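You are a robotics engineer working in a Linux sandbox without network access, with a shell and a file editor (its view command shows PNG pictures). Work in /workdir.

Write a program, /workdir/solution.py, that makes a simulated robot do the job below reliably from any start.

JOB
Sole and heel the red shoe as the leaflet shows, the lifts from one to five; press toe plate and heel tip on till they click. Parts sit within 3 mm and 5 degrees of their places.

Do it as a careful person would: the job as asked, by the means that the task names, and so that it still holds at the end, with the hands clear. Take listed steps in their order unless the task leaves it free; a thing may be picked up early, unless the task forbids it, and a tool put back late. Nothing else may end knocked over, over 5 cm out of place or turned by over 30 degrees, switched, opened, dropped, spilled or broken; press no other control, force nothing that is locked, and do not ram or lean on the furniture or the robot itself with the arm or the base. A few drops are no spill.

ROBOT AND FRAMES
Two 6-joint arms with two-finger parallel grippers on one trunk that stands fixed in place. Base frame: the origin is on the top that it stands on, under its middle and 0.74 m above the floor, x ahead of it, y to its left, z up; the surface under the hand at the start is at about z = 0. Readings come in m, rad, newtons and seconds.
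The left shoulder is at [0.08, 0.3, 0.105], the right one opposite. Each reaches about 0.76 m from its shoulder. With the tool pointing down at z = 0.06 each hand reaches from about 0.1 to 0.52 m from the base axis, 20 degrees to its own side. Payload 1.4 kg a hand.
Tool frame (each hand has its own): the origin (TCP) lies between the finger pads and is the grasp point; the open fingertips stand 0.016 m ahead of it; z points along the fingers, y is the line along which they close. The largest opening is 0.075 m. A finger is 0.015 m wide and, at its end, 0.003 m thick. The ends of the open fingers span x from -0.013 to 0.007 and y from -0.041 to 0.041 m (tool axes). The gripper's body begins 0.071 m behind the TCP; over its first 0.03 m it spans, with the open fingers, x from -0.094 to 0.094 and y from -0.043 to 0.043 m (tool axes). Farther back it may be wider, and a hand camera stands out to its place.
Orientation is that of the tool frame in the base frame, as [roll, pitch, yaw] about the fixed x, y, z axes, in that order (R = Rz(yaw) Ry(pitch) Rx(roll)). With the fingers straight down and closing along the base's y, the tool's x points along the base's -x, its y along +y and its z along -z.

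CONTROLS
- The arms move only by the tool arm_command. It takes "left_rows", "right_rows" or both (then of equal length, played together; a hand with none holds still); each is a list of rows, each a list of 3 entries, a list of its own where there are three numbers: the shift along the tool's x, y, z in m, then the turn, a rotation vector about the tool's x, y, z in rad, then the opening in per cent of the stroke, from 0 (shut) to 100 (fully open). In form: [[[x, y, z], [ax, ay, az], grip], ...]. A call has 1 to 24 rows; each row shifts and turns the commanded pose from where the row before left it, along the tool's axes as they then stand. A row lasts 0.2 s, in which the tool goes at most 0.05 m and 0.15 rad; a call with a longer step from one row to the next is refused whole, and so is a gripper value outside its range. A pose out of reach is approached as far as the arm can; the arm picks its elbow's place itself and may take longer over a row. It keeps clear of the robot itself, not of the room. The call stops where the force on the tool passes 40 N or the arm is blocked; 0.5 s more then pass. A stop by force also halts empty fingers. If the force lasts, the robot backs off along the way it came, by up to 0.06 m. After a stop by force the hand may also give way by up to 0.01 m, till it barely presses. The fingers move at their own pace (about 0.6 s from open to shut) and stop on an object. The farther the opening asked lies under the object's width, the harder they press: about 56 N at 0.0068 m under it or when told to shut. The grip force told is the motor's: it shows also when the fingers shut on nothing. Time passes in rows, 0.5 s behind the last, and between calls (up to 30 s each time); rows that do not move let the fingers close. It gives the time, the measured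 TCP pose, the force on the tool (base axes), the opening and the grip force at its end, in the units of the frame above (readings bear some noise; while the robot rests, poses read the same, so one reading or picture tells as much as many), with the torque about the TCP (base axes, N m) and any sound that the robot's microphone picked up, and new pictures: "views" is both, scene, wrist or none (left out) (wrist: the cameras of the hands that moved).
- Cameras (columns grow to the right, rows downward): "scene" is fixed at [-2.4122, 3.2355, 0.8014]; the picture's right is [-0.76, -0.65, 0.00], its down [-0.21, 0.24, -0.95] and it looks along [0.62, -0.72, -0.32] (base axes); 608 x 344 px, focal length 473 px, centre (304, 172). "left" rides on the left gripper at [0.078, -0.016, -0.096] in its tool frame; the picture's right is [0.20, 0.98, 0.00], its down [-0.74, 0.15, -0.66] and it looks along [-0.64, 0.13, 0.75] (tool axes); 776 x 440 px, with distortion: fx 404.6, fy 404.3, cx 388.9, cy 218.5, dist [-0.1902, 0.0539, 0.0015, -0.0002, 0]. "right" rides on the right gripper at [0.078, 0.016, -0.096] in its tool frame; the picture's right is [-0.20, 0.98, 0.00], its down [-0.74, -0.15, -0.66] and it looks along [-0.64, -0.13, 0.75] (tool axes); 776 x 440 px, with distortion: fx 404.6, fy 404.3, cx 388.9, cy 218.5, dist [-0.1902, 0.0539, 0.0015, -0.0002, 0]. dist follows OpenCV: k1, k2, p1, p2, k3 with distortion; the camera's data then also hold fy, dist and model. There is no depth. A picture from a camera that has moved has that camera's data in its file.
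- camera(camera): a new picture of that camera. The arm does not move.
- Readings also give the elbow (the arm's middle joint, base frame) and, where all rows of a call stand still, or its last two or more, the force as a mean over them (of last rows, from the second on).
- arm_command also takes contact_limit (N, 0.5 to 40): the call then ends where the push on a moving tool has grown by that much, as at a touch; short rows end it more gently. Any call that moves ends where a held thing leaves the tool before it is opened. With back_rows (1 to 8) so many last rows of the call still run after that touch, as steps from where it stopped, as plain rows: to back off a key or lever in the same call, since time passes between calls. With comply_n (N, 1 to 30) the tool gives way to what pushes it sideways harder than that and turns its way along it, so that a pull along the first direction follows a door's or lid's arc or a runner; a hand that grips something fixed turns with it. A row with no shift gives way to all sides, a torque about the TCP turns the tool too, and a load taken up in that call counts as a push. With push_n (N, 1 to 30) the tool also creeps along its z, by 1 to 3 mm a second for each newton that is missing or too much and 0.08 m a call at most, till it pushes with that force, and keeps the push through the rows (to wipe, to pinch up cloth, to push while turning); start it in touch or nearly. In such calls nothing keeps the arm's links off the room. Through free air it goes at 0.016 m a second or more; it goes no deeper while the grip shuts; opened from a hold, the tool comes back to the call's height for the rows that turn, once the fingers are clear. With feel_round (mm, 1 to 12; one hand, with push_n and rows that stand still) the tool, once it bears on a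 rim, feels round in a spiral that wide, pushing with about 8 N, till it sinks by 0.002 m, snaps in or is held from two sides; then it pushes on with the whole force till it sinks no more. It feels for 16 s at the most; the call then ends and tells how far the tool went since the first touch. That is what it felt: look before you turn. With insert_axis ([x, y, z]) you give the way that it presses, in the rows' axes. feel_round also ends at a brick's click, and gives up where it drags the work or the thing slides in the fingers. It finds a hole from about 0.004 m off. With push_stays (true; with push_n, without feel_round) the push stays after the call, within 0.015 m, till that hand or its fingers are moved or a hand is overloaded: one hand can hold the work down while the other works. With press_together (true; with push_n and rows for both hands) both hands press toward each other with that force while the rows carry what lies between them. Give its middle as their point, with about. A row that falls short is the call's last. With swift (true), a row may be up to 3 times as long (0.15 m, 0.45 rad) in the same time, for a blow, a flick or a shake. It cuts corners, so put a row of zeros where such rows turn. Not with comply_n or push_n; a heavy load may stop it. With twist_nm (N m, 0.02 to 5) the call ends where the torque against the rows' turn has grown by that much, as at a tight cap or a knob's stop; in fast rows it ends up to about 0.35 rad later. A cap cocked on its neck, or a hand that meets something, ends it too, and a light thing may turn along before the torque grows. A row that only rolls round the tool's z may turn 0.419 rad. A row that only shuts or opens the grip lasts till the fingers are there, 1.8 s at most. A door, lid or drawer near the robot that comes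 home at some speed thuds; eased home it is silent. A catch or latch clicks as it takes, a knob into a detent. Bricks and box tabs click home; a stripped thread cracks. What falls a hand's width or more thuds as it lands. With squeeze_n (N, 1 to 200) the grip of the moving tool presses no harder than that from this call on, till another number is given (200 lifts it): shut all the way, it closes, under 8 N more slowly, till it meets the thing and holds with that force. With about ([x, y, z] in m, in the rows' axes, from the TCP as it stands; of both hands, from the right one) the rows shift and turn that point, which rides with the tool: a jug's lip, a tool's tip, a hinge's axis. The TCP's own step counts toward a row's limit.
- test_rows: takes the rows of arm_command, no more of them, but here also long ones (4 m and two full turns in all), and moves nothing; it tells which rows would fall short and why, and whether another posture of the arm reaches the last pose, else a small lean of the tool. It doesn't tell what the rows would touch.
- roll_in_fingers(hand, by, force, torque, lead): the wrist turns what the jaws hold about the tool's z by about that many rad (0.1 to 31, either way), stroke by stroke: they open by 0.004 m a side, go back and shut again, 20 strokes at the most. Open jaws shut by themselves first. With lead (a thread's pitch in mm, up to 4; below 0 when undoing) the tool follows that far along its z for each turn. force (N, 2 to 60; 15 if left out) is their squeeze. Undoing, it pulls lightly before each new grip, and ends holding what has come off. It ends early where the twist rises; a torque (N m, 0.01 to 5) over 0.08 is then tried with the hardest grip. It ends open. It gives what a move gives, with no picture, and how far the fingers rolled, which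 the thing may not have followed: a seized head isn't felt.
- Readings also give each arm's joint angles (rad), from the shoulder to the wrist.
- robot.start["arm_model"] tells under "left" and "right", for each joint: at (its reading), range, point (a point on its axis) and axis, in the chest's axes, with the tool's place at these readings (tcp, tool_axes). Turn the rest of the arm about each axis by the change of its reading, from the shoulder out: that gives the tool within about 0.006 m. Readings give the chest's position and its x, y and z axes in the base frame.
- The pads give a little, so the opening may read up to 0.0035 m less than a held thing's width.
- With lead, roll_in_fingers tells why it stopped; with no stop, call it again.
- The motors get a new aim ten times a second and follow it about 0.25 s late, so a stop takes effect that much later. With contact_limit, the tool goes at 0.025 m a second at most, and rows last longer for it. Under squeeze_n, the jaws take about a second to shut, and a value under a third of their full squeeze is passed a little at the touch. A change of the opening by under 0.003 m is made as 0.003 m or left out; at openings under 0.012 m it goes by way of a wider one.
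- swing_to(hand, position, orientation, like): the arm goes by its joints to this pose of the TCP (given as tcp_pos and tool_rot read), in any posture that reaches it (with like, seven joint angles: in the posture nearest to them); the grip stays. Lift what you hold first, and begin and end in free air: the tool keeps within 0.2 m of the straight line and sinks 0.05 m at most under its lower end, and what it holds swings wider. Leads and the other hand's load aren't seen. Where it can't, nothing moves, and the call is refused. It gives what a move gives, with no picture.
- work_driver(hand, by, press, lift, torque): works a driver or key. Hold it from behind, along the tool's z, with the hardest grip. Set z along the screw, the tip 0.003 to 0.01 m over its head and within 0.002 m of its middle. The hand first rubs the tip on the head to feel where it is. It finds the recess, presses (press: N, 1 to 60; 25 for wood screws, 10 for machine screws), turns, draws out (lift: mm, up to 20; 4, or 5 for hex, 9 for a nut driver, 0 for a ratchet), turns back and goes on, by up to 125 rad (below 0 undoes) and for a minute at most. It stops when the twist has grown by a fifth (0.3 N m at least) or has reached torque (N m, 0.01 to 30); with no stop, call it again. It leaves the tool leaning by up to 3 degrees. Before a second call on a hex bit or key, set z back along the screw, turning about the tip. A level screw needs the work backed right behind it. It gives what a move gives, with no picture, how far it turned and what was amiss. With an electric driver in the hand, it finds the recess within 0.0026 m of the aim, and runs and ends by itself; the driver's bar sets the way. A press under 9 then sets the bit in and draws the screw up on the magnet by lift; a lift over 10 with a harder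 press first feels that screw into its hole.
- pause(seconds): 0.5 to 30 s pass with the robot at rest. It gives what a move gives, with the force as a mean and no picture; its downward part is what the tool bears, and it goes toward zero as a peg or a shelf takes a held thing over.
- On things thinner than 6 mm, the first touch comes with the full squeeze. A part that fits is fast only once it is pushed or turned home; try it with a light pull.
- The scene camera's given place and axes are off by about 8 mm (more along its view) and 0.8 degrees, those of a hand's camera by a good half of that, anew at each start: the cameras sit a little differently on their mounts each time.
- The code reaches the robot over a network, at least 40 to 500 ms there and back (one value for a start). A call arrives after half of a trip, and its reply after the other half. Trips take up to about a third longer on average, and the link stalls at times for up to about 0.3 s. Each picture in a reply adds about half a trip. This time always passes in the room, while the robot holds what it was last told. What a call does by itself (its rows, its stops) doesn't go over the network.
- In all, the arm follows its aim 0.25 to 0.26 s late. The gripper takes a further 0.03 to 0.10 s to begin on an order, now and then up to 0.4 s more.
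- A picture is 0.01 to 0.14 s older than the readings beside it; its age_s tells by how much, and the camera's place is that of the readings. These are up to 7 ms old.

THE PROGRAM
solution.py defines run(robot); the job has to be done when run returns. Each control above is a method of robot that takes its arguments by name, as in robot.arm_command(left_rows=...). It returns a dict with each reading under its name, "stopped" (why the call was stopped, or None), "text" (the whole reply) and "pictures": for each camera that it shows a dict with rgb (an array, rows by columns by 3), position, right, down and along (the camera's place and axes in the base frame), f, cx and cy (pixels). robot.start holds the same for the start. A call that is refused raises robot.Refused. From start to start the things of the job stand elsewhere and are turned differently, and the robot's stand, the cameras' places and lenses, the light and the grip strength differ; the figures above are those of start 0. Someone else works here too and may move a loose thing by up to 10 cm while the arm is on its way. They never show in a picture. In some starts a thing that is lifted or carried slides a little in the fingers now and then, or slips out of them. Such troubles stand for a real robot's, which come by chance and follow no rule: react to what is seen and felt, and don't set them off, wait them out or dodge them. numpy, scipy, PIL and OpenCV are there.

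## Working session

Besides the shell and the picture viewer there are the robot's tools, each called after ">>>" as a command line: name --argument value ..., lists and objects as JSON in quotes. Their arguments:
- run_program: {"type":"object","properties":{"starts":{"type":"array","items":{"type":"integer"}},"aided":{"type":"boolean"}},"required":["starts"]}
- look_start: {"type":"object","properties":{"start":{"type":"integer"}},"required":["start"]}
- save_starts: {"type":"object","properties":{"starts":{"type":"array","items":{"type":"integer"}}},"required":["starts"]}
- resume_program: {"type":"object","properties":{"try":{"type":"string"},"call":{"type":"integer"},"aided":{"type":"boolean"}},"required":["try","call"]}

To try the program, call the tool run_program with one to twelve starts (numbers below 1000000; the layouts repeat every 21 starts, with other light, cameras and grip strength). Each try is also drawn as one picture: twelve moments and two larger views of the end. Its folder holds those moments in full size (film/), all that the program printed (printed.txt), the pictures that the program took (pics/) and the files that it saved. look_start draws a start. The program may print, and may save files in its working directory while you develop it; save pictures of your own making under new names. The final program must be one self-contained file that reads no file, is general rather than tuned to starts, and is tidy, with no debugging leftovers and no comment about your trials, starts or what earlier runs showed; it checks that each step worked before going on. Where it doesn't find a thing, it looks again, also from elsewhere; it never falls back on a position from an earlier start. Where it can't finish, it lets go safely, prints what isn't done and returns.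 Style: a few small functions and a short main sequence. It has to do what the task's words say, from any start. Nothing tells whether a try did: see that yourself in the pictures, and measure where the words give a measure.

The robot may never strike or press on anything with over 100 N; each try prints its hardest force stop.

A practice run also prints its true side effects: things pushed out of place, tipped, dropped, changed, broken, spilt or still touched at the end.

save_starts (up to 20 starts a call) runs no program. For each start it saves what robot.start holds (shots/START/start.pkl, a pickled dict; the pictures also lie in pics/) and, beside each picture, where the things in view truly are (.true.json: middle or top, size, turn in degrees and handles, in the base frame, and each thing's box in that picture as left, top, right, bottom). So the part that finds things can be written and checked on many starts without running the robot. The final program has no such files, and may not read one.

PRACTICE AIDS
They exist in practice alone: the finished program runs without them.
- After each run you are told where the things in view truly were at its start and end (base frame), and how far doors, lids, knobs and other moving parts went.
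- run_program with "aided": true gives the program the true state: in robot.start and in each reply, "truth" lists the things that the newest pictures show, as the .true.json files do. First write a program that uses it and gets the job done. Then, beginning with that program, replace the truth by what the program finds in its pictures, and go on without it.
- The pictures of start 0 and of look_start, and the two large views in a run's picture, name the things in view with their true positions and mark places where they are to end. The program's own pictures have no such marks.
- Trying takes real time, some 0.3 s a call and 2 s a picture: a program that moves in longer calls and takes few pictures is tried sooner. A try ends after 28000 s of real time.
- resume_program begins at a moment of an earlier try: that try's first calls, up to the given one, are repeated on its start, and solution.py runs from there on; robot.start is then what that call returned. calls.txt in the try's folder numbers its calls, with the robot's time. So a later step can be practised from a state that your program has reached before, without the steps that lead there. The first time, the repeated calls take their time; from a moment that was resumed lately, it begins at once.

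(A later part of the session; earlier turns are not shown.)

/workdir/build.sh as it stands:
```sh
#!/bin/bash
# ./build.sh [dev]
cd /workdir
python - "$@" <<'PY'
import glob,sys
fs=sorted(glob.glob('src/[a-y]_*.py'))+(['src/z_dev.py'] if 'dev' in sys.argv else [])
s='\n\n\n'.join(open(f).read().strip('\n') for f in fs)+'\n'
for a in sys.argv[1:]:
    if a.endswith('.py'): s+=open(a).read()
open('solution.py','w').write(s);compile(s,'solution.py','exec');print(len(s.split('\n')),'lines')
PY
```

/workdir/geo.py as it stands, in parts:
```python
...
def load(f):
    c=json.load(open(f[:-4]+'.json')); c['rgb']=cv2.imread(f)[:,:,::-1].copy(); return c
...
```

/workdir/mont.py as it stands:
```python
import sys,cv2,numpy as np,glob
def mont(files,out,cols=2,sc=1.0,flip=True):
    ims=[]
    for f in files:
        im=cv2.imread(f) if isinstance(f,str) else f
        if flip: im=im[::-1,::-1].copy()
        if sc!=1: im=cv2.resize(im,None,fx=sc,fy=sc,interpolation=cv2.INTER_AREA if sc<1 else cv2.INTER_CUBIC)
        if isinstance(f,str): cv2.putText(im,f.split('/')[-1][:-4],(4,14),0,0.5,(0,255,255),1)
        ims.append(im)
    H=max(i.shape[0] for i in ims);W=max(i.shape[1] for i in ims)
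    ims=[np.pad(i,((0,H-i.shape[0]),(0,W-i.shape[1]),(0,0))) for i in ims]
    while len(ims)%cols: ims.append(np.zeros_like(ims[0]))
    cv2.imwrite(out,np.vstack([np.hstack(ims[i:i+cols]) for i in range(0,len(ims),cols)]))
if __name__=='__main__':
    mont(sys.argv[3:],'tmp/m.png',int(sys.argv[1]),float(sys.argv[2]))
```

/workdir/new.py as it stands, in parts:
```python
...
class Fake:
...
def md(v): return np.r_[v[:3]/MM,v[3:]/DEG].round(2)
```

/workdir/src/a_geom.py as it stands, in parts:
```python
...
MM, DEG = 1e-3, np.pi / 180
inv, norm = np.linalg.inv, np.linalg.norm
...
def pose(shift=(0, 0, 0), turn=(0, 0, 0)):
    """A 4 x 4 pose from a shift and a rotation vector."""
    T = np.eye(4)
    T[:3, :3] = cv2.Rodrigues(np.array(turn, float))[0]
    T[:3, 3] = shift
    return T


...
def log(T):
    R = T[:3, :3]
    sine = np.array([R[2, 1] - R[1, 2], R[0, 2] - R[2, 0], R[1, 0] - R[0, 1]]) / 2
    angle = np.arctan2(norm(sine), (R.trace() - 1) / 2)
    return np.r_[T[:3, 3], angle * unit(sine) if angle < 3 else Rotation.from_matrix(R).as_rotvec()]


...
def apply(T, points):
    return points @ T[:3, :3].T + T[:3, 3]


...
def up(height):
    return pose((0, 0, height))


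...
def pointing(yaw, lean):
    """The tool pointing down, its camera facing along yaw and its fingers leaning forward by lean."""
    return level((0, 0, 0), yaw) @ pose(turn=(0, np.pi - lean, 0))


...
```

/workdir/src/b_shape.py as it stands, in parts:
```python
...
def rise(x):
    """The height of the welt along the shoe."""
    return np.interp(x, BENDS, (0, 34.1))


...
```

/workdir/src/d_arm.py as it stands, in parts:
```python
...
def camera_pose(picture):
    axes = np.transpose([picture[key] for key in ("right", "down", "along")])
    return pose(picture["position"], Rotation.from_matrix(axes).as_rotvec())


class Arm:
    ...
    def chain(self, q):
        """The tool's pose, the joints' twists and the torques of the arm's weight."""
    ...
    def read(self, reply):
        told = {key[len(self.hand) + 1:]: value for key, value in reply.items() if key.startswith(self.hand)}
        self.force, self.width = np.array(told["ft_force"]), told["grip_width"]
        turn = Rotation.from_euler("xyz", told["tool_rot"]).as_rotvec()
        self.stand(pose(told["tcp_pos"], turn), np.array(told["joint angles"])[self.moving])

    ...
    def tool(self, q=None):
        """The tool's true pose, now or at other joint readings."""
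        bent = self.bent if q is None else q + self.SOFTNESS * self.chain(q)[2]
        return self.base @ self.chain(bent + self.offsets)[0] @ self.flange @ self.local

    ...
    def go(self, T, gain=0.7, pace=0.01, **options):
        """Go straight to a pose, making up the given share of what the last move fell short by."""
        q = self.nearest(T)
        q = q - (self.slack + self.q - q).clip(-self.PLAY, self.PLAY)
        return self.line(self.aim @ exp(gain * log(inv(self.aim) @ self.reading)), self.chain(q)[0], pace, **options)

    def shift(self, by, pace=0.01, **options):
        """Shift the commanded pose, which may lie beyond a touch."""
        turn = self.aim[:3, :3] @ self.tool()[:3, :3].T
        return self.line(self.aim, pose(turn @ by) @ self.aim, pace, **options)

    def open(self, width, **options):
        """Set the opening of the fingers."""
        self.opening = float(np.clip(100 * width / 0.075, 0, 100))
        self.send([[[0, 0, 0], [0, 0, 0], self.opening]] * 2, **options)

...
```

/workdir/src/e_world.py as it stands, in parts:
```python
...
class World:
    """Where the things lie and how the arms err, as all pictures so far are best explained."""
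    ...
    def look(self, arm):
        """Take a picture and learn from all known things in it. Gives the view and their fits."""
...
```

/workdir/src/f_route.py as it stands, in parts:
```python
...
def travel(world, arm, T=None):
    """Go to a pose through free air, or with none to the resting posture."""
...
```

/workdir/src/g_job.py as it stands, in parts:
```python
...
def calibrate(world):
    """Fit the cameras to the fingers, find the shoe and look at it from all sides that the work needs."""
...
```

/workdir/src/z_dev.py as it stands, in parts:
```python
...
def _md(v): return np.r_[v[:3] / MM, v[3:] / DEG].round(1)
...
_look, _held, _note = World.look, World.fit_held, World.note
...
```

View /workdir/tmp/m.png

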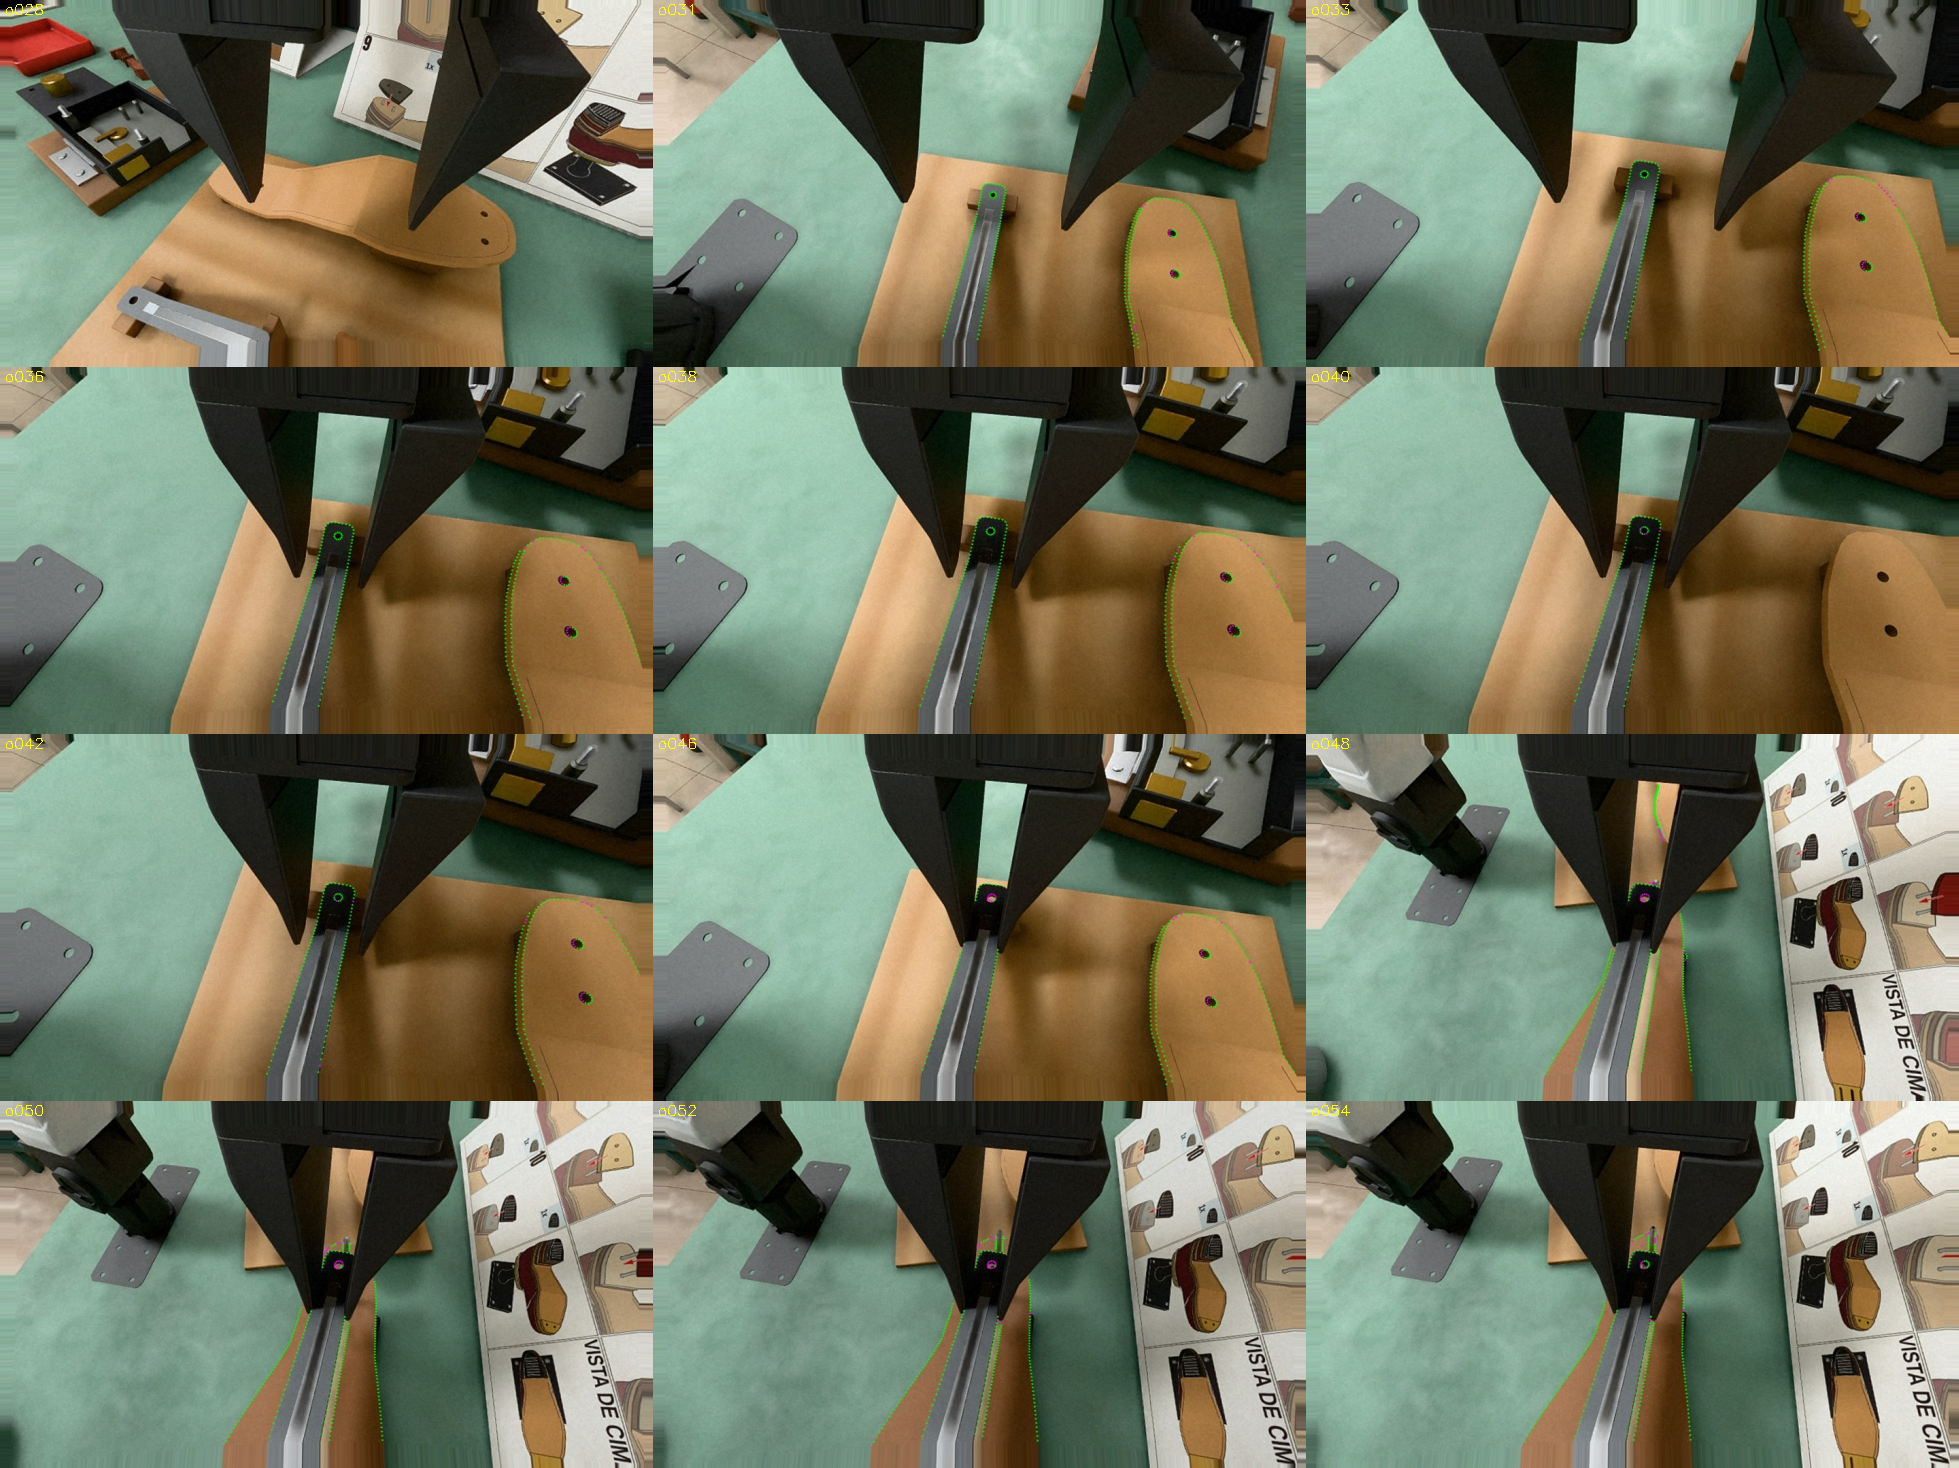

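View /workdir/tmp/m1.png

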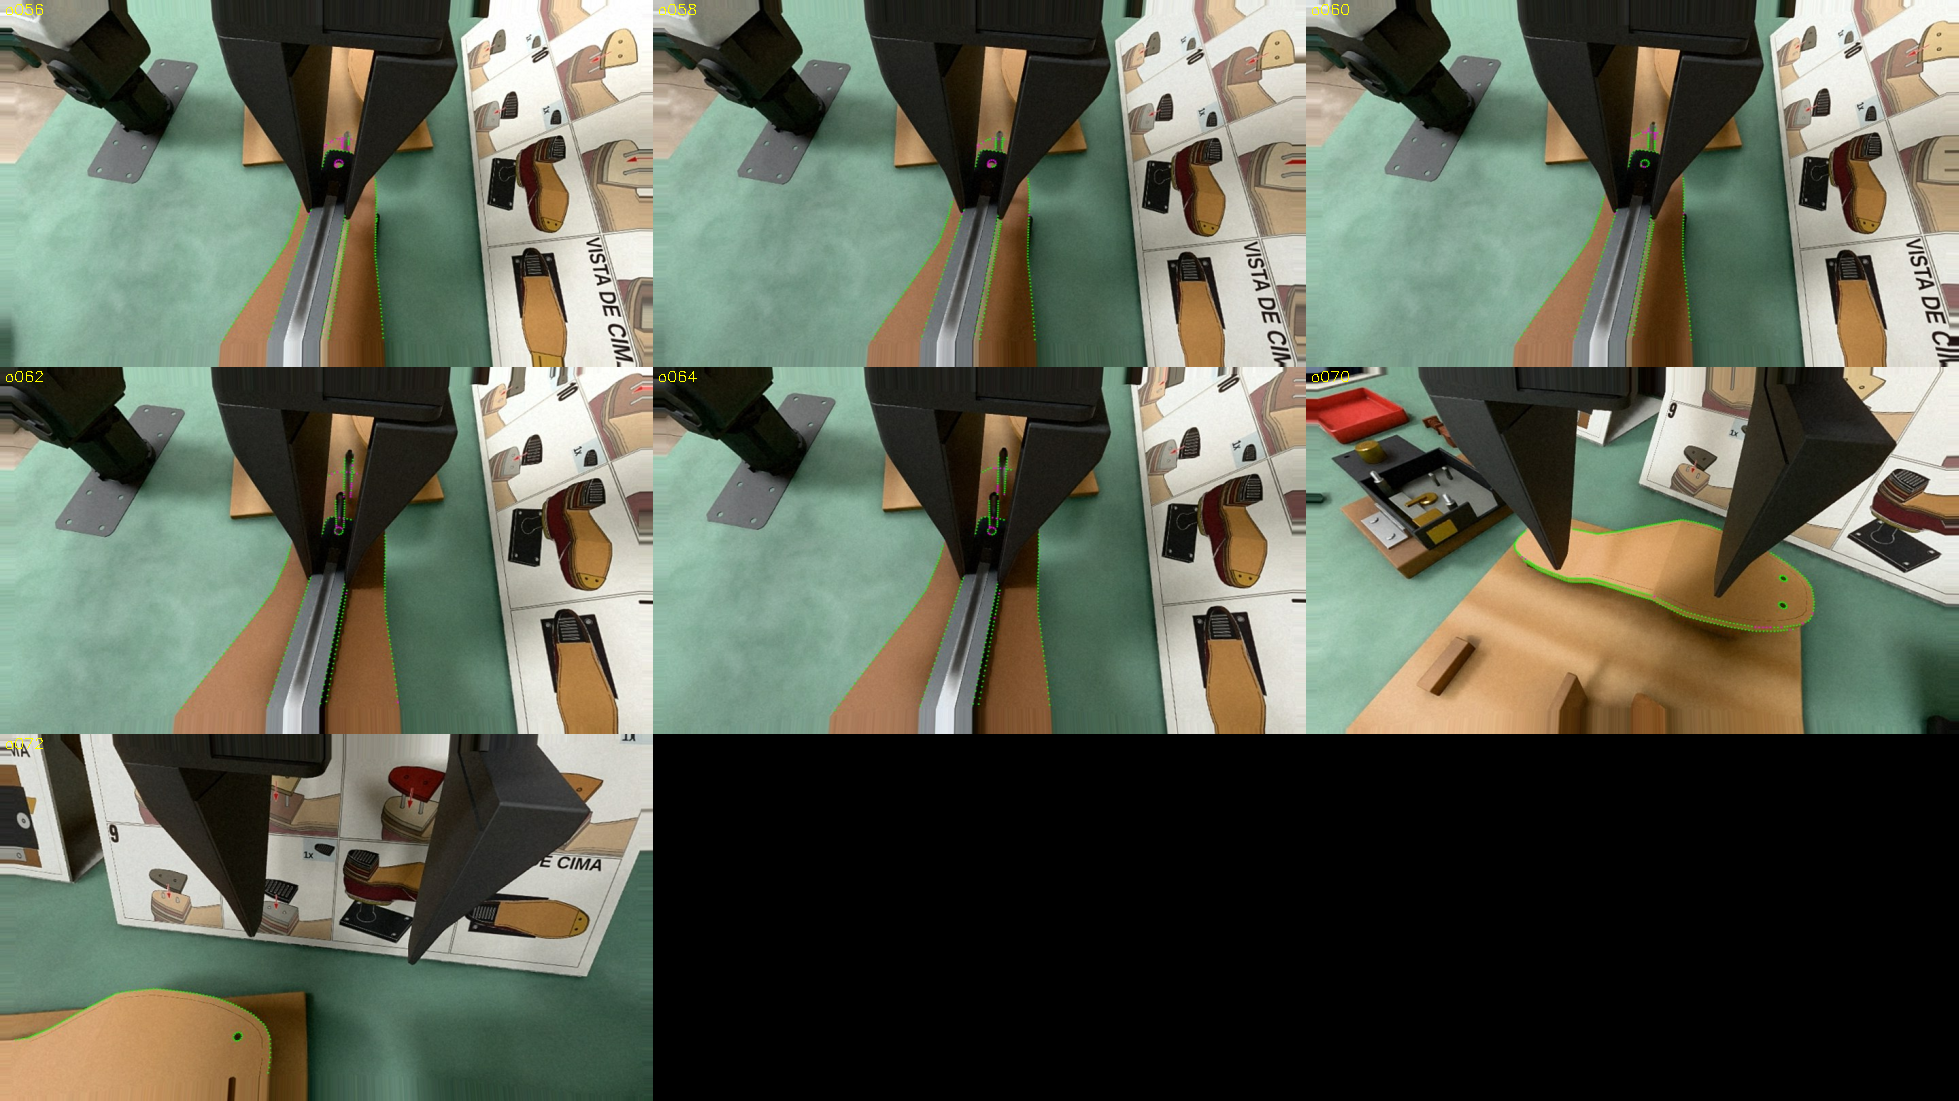

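```bash
cd /workdir && cat > ex3.py <<'EOF'
def _run(robot):
    world = World(robot); calibrate(world); arm = world.left
    for width, x, z, yaw, lean in [(.02, 155, 30.4, 90, 18), (.02, 155, 30.4, 90, 32), (0, 155, 30.4, 90, 18), (.03, 75, float(rise(75)), 180, -22), (.03, 15, 0, 180, -15), (.03, 15, 0, 180, -30)]:
        arm.open(width)
        G = pose(np.array([x, 0, z]) * MM) @ pointing(yaw * DEG, lean * DEG) @ pose((-2 * MM, 0, -16 * MM))
        travel(world, arm, up(.04) @ world.shoe.pose @ G); world.look(arm)
        arm.go(up(.015) @ world.shoe.pose @ G, gain=1); world.look(arm)
        arm.go(up(.009) @ world.shoe.pose @ G)
        print('CASE', width, x, yaw, lean)
        for k in range(12):
            arm.shift((0, 0, -.0015)); _look(world, arm); T = inv(world.shoe.pose) @ arm.tool()
            P = apply(T, np.array([(a, s * (arm.width * 500 + 1), 16) for a in (7, -3.8) for s in (1, -1)]) * MM) / MM
            h = P[:, 2] - (z if x > 130 else rise(P[:, 0]))
            print('   tips', h.round(2), 'x', P[::2, 0].round(1), 'F', arm.force, 'read z', round(arm.reading[2, 3] * 1e3, 1), 'loc', _md(log(arm.local)))
            if arm.force[2] > 18: break
        arm.shift((0, 0, .04))
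    travel(world, arm)
EOF
./build.sh dev ex3.py; cat > t1.py <<'EOF'
from new import *
L=pickle.load(open('runs/009_start0/log.pkl','rb'));w=World(Fake(L[0][2]))
for (n0,k0,r0),(n,k,r) in zip(L,L[1:]):
    if n=='camera' and n0=='arm_command' and k['camera']=='left':
        a=w.left;a.read(r0);qa=np.array(r0['left_joint angles'])[a.moving];C=camera_pose(r['pictures']['left'])@inv(a.told_mount)
        print(md(log(inv(a.reading)@C)),md(log(inv(a.chain(qa)[0])@a.reading)),md(log(inv(a.chain(qa)[0])@C)),r['pictures']['left']['age_s'])
print(r0['text']);print(L[4][2]['text'])
EOF
python t1.py
```

```text
1209 lines
[-0.34 -0.23  0.25  0.01 -0.    0.  ] [-0.04  0.29 -0.12 -0.01  0.04  0.04] [-0.38  0.06  0.13 -0.    0.04  0.04] 0.036
[ 0.24 -0.42  0.22  0.02 -0.07  0.04] [-0.33  0.04  0.07  0.05  0.11  0.05] [-0.1  -0.38  0.29  0.07  0.04  0.09] 0.043
[ 0.   -0.16  0.31  0.02  0.02  0.09] [-0.23 -0.35 -0.08  0.04  0.02  0.01] [-0.23 -0.51  0.22  0.05  0.04  0.1 ] 0.017
[-0.02  0.16  0.3   0.03 -0.09  0.04] [-0.25  0.31 -0.19 -0.    0.02 -0.08] [-0.26  0.46  0.11  0.02 -0.08 -0.04] 0.042
[ 0.65  0.52  0.03  0.08  0.01 -0.  ] [-0.11 -0.09 -0.2   0.03 -0.04  0.01] [ 0.54  0.43 -0.17  0.11 -0.03  0.  ] 0.025
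[ 0.11 -0.07  0.59 -0.02  0.07  0.01] [-0.41 -0.01 -0.13  0.08 -0.06  0.01] [-0.29 -0.08  0.46  0.06  0.02  0.02] 0.024
[-0.02 -0.47  0.35 -0.   -0.04 -0.01] [-0.21  0.32 -0.06  0.02  0.06  0.11] [-0.23 -0.15  0.3   0.01  0.02  0.1 ] 0.027
[-0.73 -1.25  0.1  -0.06 -0.09  0.05] [-0.06 -0.49 -0.32  0.04 -0.03  0.  ] [-0.79 -1.74 -0.22 -0.01 -0.11  0.05] 0.04
[-0.26 -0.76  0.12 -0.03  0.03  0.06] [-0.48  0.44 -0.33 -0.01 -0.08  0.02] [-0.74 -0.32 -0.21 -0.04 -0.05  0.07] 0.021
[-0.04 -1.2   0.63 -0.06 -0.04  0.09] [ 0.26  0.08  0.03 -0.15  0.    0.02] [ 0.21 -1.12  0.67 -0.21 -0.03  0.11] 0.05
[-0.15 -0.7  -0.13 -0.05 -0.13 -0.02] [-0.16 -0.45 -0.03 -0.   -0.01  0.07] [-0.31 -1.14 -0.16 -0.05 -0.14  0.05] 0.044
[ 0.14 -0.81 -0.23 -0.09 -0.12 -0.05] [-0.27 -0.41  0.15  0.07  0.08  0.07] [-0.13 -1.23 -0.08 -0.01 -0.04  0.02] 0.05
[-0.1  -0.89 -0.2  -0.08 -0.03  0.02] [ 0.04 -0.24 -0.09  0.03  0.    0.06] [-0.06 -1.13 -0.3  -0.04 -0.02  0.08] 0.031
[-0.28 -0.73  0.17 -0.06 -0.16  0.02] [-0.37 -0.3  -0.15 -0.05  0.03 -0.06] [-0.65 -1.03  0.02 -0.11 -0.13 -0.04] 0.035
[-0.29 -0.71  0.16 -0.05 -0.17 -0.01] [-0.07 -0.46 -0.17 -0.08  0.03  0.05] [-0.36 -1.17 -0.01 -0.13 -0.15  0.04] 0.046
[-0.17 -0.9  -0.22  0.04 -0.14  0.04] [-0.32 -0.21 -0.08 -0.05  0.03 -0.02] [-0.49 -1.11 -0.31 -0.01 -0.12  0.02] 0.039
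[-0.18 -1.12  0.21 -0.08 -0.14  0.01] [-0.39  0.07 -0.05 -0.07  0.07 -0.06] [-0.57 -1.05  0.16 -0.15 -0.06 -0.04] 0.028
[-0.17 -0.91  0.1   0.   -0.09  0.  ] [ 0.26 -0.18 -0.71 -0.03  0.05  0.03] [ 0.1  -1.09 -0.61 -0.03 -0.04  0.03] 0.036
[-0.45 -0.67 -0.13 -0.09 -0.1   0.06] [-0.01 -0.08  0.12 -0.11  0.02 -0.11] [-0.46 -0.75 -0.01 -0.19 -0.08 -0.05] 0.034
[-0.15 -0.83  0.03 -0.08 -0.11  0.14] [-0.22  0.05 -0.2  -0.01  0.   -0.03] [-0.37 -0.78 -0.17 -0.09 -0.1   0.1 ] 0.035
[-0.19 -0.81 -0.07 -0.01 -0.07  0.02] [-0.5  -0.37  0.15 -0.08 -0.08 -0.12] [-0.69 -1.18  0.09 -0.09 -0.15 -0.09] 0.049
[-0.3  -0.69  0.21  0.05 -0.26  0.01] [-0.24 -0.29 -0.09 -0.08 -0.02  0.05] [-0.54 -0.99  0.13 -0.03 -0.28  0.07] 0.02
[-0.12 -0.94 -0.1  -0.14 -0.04  0.02] [-0.44  0.02 -0.03 -0.   -0.1  -0.06] [-0.56 -0.91 -0.13 -0.14 -0.14 -0.04] 0.028
[-0.34 -1.04  0.02 -0.1  -0.06  0.07] [ 0.07  0.   -0.05 -0.02 -0.01 -0.09] [-0.27 -1.04 -0.02 -0.12 -0.07 -0.02] 0.05
[-0.14 -0.98  0.09 -0.1  -0.   -0.02] [-0.31 -0.21 -0.04  0.02 -0.09 -0.04] [-0.46 -1.19  0.05 -0.08 -0.09 -0.06] 0.045
[-0.64 -0.95  0.05 -0.11 -0.11  0.03] [-0.35 -0.12 -0.37  0.09  0.04 -0.06] [-1.   -1.06 -0.33 -0.02 -0.07 -0.03] 0.037
[-0.48 -0.83  0.54 -0.04  0.07  0.12] [-0.36 -0.1  -0.03  0.05  0.   -0.04] [-0.84 -0.93  0.5   0.01  0.07  0.09] 0.03
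[-0.3   0.13  0.49 -0.02 -0.06  0.04] [-0.02  0.17 -0.24  0.    0.07  0.02] [-0.32  0.29  0.25 -0.02  0.01  0.06] 0.047
time: 135.7
left_tcp_pos: [0.2615, 0.2979, 0.2132]
left_tool_rot: [-3.136, 0.314, -3.135]
left_ft_force: [1.0, -1.2, 1.4]
left_wrist_torque: [0.04, -0.02, 0.04]
left_grip_width: 0.0747
left_finger_force: 0.0
left_joint angles: [0.007, -0.319, 0.0, 1.724, 1.421, 1.571, 0.014]
left_elbow: [-0.0029, 0.3, 0.3559]
right_tcp_pos: [0.2614, -0.2963, 0.215]
right_tool_rot: [3.135, 0.312, 3.14]
right_ft_force: [-0.3, 0.4, 0.1]
right_wrist_torque: [-0.01, -0.03, 0.01]
right_grip_width: 0.075
right_finger_force: 0.0
right_joint angles: [0.012, -0.314, 0.0, 1.712, 1.429, 1.567, 0.014]
right_elbow: [-0.0018, -0.3011, 0.3561]
left joints allow a turn about the tool's z of: [2.269, -2.269]
chest position: [-0.0001, -0.0002, 0.1049]
chest axes: [[1.0, 0.0, 0.0], [0.0, 1.0, 0.0], [0.0, 0.0, 1.0]]
taken
```

>>> run_program --starts '[0,3]' --aided true

```text
start 0: the program ran to its end; ended at 252 s after 205 calls; force stops 0; side effects: none; picture: runs/010_start0/film.png
truly, at the start (base frame, m): leather sole middle [0.345, 0.419, 0.04], turned -74.0 degrees; heel lift middle [0.423, -0.196, 0.023], turned -99.0 degrees; heel lift middle [0.352, -0.093, 0.023], turned -99.0 degrees; heel lift middle [0.52, -0.119, 0.023], turned -99.0 degrees; heel lift middle [0.338, -0.185, 0.023], turned -99.0 degrees; heel lift middle [0.436, -0.107, 0.023], turned -99.0 degrees; rubber heel tip middle [0.506, -0.212, 0.023], turned -99.0 degrees; leaflet middle [0.577, 0.304, 0.133], turned -87.0 degrees; parts board middle [0.289, 0.402, 0.027], turned -74.0 degrees; parts board middle [0.429, -0.155, 0.01], turned -99.0 degrees
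truly, at the end (base frame, m): leather sole middle [0.345, 0.419, 0.04], turned -74.0 degrees; heel lift middle [0.423, -0.196, 0.023], turned -99.0 degrees; heel lift middle [0.352, -0.093, 0.023], turned -99.0 degrees; heel lift middle [0.52, -0.119, 0.023], turned -99.0 degrees; heel lift middle [0.338, -0.185, 0.023], turned -99.0 degrees; heel lift middle [0.436, -0.107, 0.023], turned -99.0 degrees; rubber heel tip middle [0.506, -0.212, 0.023], turned -99.0 degrees; parts board middle [0.289, 0.402, 0.027], turned -74.0 degrees; parts board middle [0.429, -0.155, 0.01], turned -99.0 degrees; leaflet middle [0.577, 0.304, 0.133], turned -87.0 degrees
] F [3.5 0.3 1.3] 
[155 195s]   look l shoe:0.58/0.4 loc [ 0.2  0.4 -0.2] F [3.4 1.  1.6] 
CASE 0.03 15 180 -15
   tips [9.1  9.13 6.28 6.3 ] x [20.6 10.2] F [1.6 0.1 0.6] read z 140.9 loc [ 0.3  0.4 -0.2 -0.   0.  -0. ]
   tips [8.26 8.33 5.42 5.49] x [20.6 10.1] F [0.7 0.3 1.7] read z 140.0 loc [ 0.2  0.3 -0.2 -0.   0.  -0. ]
   tips [6.98 7.08 4.13 4.23] x [20.6 10.2] F [-0.1 -0.1  2.9] read z 138.7 loc [ 0.2  0.3 -0.2 -0.   0.  -0. ]
   tips [5.66 5.72 2.8  2.87] x [20.7 10.3] F [-0.1  0.3  1. ] read z 137.3 loc [ 0.3  0.2 -0.1 -0.   0.   0. ]
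   tips [5.52 5.57 2.58 2.63] x [21.  10.6] F [2.8 1.6 7.1] read z 136.9 loc [ 0.   0.  -0.3 -0.   0.   0. ]
   tips [5.4  5.55 2.43 2.58] x [21.  10.6] F [ 3.   3.7 10.1] read z 136.6 loc [-0.1 -0.1 -0.4 -0.   0.   0. ]
   tips [5.3  5.51 2.31 2.51] x [20.9 10.6] F [ 2.6  4.2 12.2] read z 136.4 loc [-0.1 -0.1 -0.5 -0.   0.  -0. ]
   tips [5.25 5.43 2.24 2.43] x [20.9 10.6] F [ 1.7  5.4 14.2] read z 136.2 loc [-0.1 -0.1 -0.5 -0.   0.   0. ]
   tips [5.42 5.61 2.34 2.52] x [21.  10.6] F [ 0.6  5.1 15.8] read z 136.1 loc [-0.1  0.1 -0.5 -0.   0.  -0. ]
   tips [5.22 5.53 2.12 2.44] x [20.9 10.5] F [ 0.8 10.5 20.8] read z 135.8 loc [-0.1  0.1 -0.6 -0.   0.  -0. ]
[180 223s]   look l shoe:0.69/0.4 loc [0.9 0.6 0.7] F [2.8 0.1 1.7] 
[182 225s]   look l shoe:0.67/0.4 loc [0.6 0.6 0.9] F [ 1.  -0.2  1. ] 
CASE 0.03 15 180 -30
   tips [9.59 9.87 4.18 4.46] x [19.1  9.8] F [ 0.4 -0.1  1.6] read z 138.1 loc [ 0.6  0.7  0.9 -0.  -0.  -0. ]
   tips [8.11 8.37 2.71 2.97] x [19.2  9.9] F [1.1 1.4 3.2] read z 136.7 loc [ 0.5  0.5  0.7 -0.  -0.  -0. ]
   tips [8.04 8.28 2.64 2.88] x [19.3 10. ] F [2.1 1.2 3.7] read z 136.6 loc [ 0.2  0.3  0.4 -0.  -0.  -0. ]
   tips [7.9  8.13 2.45 2.68] x [19.5 10.2] F [2.4 2.4 4.7] read z 136.5 loc [-0.2 -0.1  0.  -0.  -0.  -0. ]
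   tips [7.56 7.7  2.06 2.2 ] x [19.4 10.1] F [-1.6  5.4  8.2] read z 135.9 loc [-0.3  0.1 -0.1 -0.  -0.  -0. ]
   tips [7.53 7.71 2.   2.18] x [19.4 10.1] F [0.9 5.4 9.2] read z 136.0 loc [-0.3 -0.  -0.1  0.  -0.  -0. ]
   tips [7.4  7.54 1.81 1.95] x [19.4 10.1] F [ 3.3  9.1 13.9] read z 135.7 loc [-0.3 -0.1 -0.2  0.  -0.  -0. ]
   tips [7.16 7.31 1.55 1.7 ] x [19.3 10. ] F [ 0.4  8.9 13.2] read z 135.4 loc [-0.2 -0.2 -0.3  0.  -0.  -0. ]
   tips [7.06 7.21 1.42 1.56] x [19.4 10.1] F [ 0.7  9.5 15. ] read z 135.1 loc [-0.3 -0.1 -0.4  0.  -0.  -0. ]
   tips [6.81 7.08 1.16 1.43] x [19.4 10.1] F [ 1.5 12.6 18.5] read z 134.9 loc [-0.2 -0.1 -0.5  0.  -0.  -0. ]
cpu 21

start 3: the program ran to its end; ended at 183 s after 207 calls; force stops 0; side effects: none; picture: runs/010_start3/film.png
truly, at the start (base frame, m): cork filler middle [0.256, 0.359, 0.022], turned -111.0 degrees; leather sole middle [0.376, 0.371, 0.04], turned -111.0 degrees; heel lift middle [0.319, -0.195, 0.023], turned -122.0 degrees; heel lift middle [0.294, -0.072, 0.023], turned -122.0 degrees; heel lift middle [0.439, -0.162, 0.023], turned -122.0 degrees; heel lift middle [0.366, -0.119, 0.023], turned -122.0 degrees; rubber heel tip middle [0.389, -0.242, 0.023], turned -122.0 degrees; parts board middle [0.321, 0.392, 0.027], turned -111.0 degrees; leaflet middle [0.599, 0.28, 0.133], turned -89.0 degrees; parts board middle [0.341, -0.159, 0.01], turned -122.0 degrees
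truly, at the end (base frame, m): cork filler middle [0.256, 0.359, 0.022], turned -111.0 degrees; leather sole middle [0.376, 0.371, 0.04], turned -111.0 degrees; heel lift middle [0.319, -0.195, 0.023], turned -122.0 degrees; heel lift middle [0.294, -0.072, 0.023], turned -122.0 degrees; heel lift middle [0.439, -0.162, 0.023], turned -122.0 degrees; heel lift middle [0.245, -0.152, 0.023], turned -122.0 degrees; heel lift middle [0.366, -0.119, 0.023], turned -122.0 degrees; rubber heel tip middle [0.389, -0.242, 0.023], turned -122.0 degrees; parts board middle [0.321, 0.392, 0.027], turned -111.0 degrees; parts board middle [0.341, -0.159, 0.01], turned -122.0 degrees; leaflet middle [0.599, 0.28, 0.133], turned -89.0 degrees
.03 7.13 4.2  4.31] x [20.4 10. ] F [-0.4  0.1  1.1] read z 144.7 loc [ 0.   0.1  0.2 -0.  -0.   0. ]
   tips [6.68 6.78 3.86 3.95] x [20.5 10. ] F [-0.1  0.5  0.8] read z 144.4 loc [ 0.1  0.1  0.2 -0.   0.   0. ]
   tips [4.29 4.26 1.47 1.44] x [20.3  9.8] F [-3.1  0.2 -1.4] read z 142.0 loc [ 0.3  0.2  0.4 -0.   0.   0. ]
   tips [3.83 3.81 0.97 0.96] x [20.3  9.9] F [3.  2.8 6.9] read z 141.4 loc [ 0.   0.2  0.  -0.   0.   0. ]
   tips [3.91 4.01 1.05 1.15] x [20.4 10. ] F [2.8 2.6 9.2] read z 141.5 loc [-0.2 -0.1 -0.1  0.  -0.   0. ]
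   tips [3.8  3.9  0.95 1.04] x [20.4 10. ] F [-1.6  3.9  7. ] read z 141.3 loc [-0.2 -0.  -0.2  0.  -0.   0. ]
   tips [3.66 3.76 0.78 0.89] x [20.4 10. ] F [ 1.7  5.2 14.3] read z 141.0 loc [-0.3 -0.1 -0.3  0.  -0.   0. ]
   tips [3.28 3.48 0.4  0.6 ] x [20.3  9.9] F [ 0.6  6.1 16.8] read z 140.6 loc [-0.3 -0.1 -0.4  0.  -0.   0. ]
   tips [3.49 3.61 0.55 0.67] x [20.3  9.9] F [-1.   7.6 17.5] read z 140.6 loc [-0.3  0.  -0.4  0.  -0.  -0. ]
   tips [3.28 3.38 0.3  0.41] x [20.3  9.9] F [ 1.2  9.1 20.9] read z 140.2 loc [-0.4 -0.1 -0.5  0.  -0.   0. ]
[180 162s]   look l shoe:0.66/0.4 loc [ 0.4  0.4 -0.2] F [2.9 0.8 1.9] 
[182 163s]   look l shoe:0.65/0.4 loc [0.3 0.3 0.1] F [0.5 1.1 1.7] 
CASE 0.03 15 180 -30
   tips [10.19 10.2   4.78  4.79] x [20.2 10.8] F [ 0.  -0.1  0.9] read z 143.5 loc [ 0.5  0.2  0.4 -0.   0.  -0. ]
   tips [8.7  8.64 3.29 3.23] x [20.  10.7] F [-0.4 -1.2  1.6] read z 142.0 loc [ 1.   0.4  0.7 -0.   0.   0. ]
   tips [7.41 7.36 1.99 1.94] x [20.  10.6] F [-0.5 -0.5  0.7] read z 140.7 loc [ 0.9  0.2  0.6 -0.   0.   0. ]
   tips [7.14 7.05 1.7  1.62] x [20.2 10.8] F [-2.3  1.6  3.1] read z 140.3 loc [ 0.  0.  0. -0.  0.  0.]
   tips [7.06 6.98 1.59 1.51] x [20.3 10.9] F [0.5 4.5 7.3] read z 140.1 loc [-0.2 -0.2 -0.2  0.   0.  -0. ]
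   tips [7.   6.92 1.46 1.38] x [20.3 11.1] F [ 1.7  9.3 12. ] read z 139.9 loc [-0.3 -0.2 -0.3  0.  -0.  -0. ]
   tips [6.79 6.71 1.2  1.13] x [20.3 11.1] F [ 2.6  9.3 12.6] read z 139.5 loc [-0.3 -0.1 -0.4  0.  -0.  -0. ]
   tips [6.86 6.79 1.23 1.17] x [20.3 11.1] F [ 0.8  9.9 15. ] read z 139.5 loc [-0.3 -0.1 -0.4  0.  -0.  -0. ]
   tips [6.74 6.65 1.1  1.02] x [20.3 11.1] F [-2.  11.2 16.5] read z 139.2 loc [-0.3 -0.1 -0.4  0.  -0.  -0. ]
   tips [6.63 6.55 0.94 0.86] x [20.3 11.1] F [-1.6 10.8 17.9] read z 138.9 loc [-0.3 -0.  -0.4  0.  -0.  -0. ]
   tips [6.33 6.23 0.57 0.47] x [20.3 11.2] F [-0.3 14.7 21.6] read z 138.4 loc [-0.3 -0.2 -0.5  0.  -0.   0. ]
cpu 21
```

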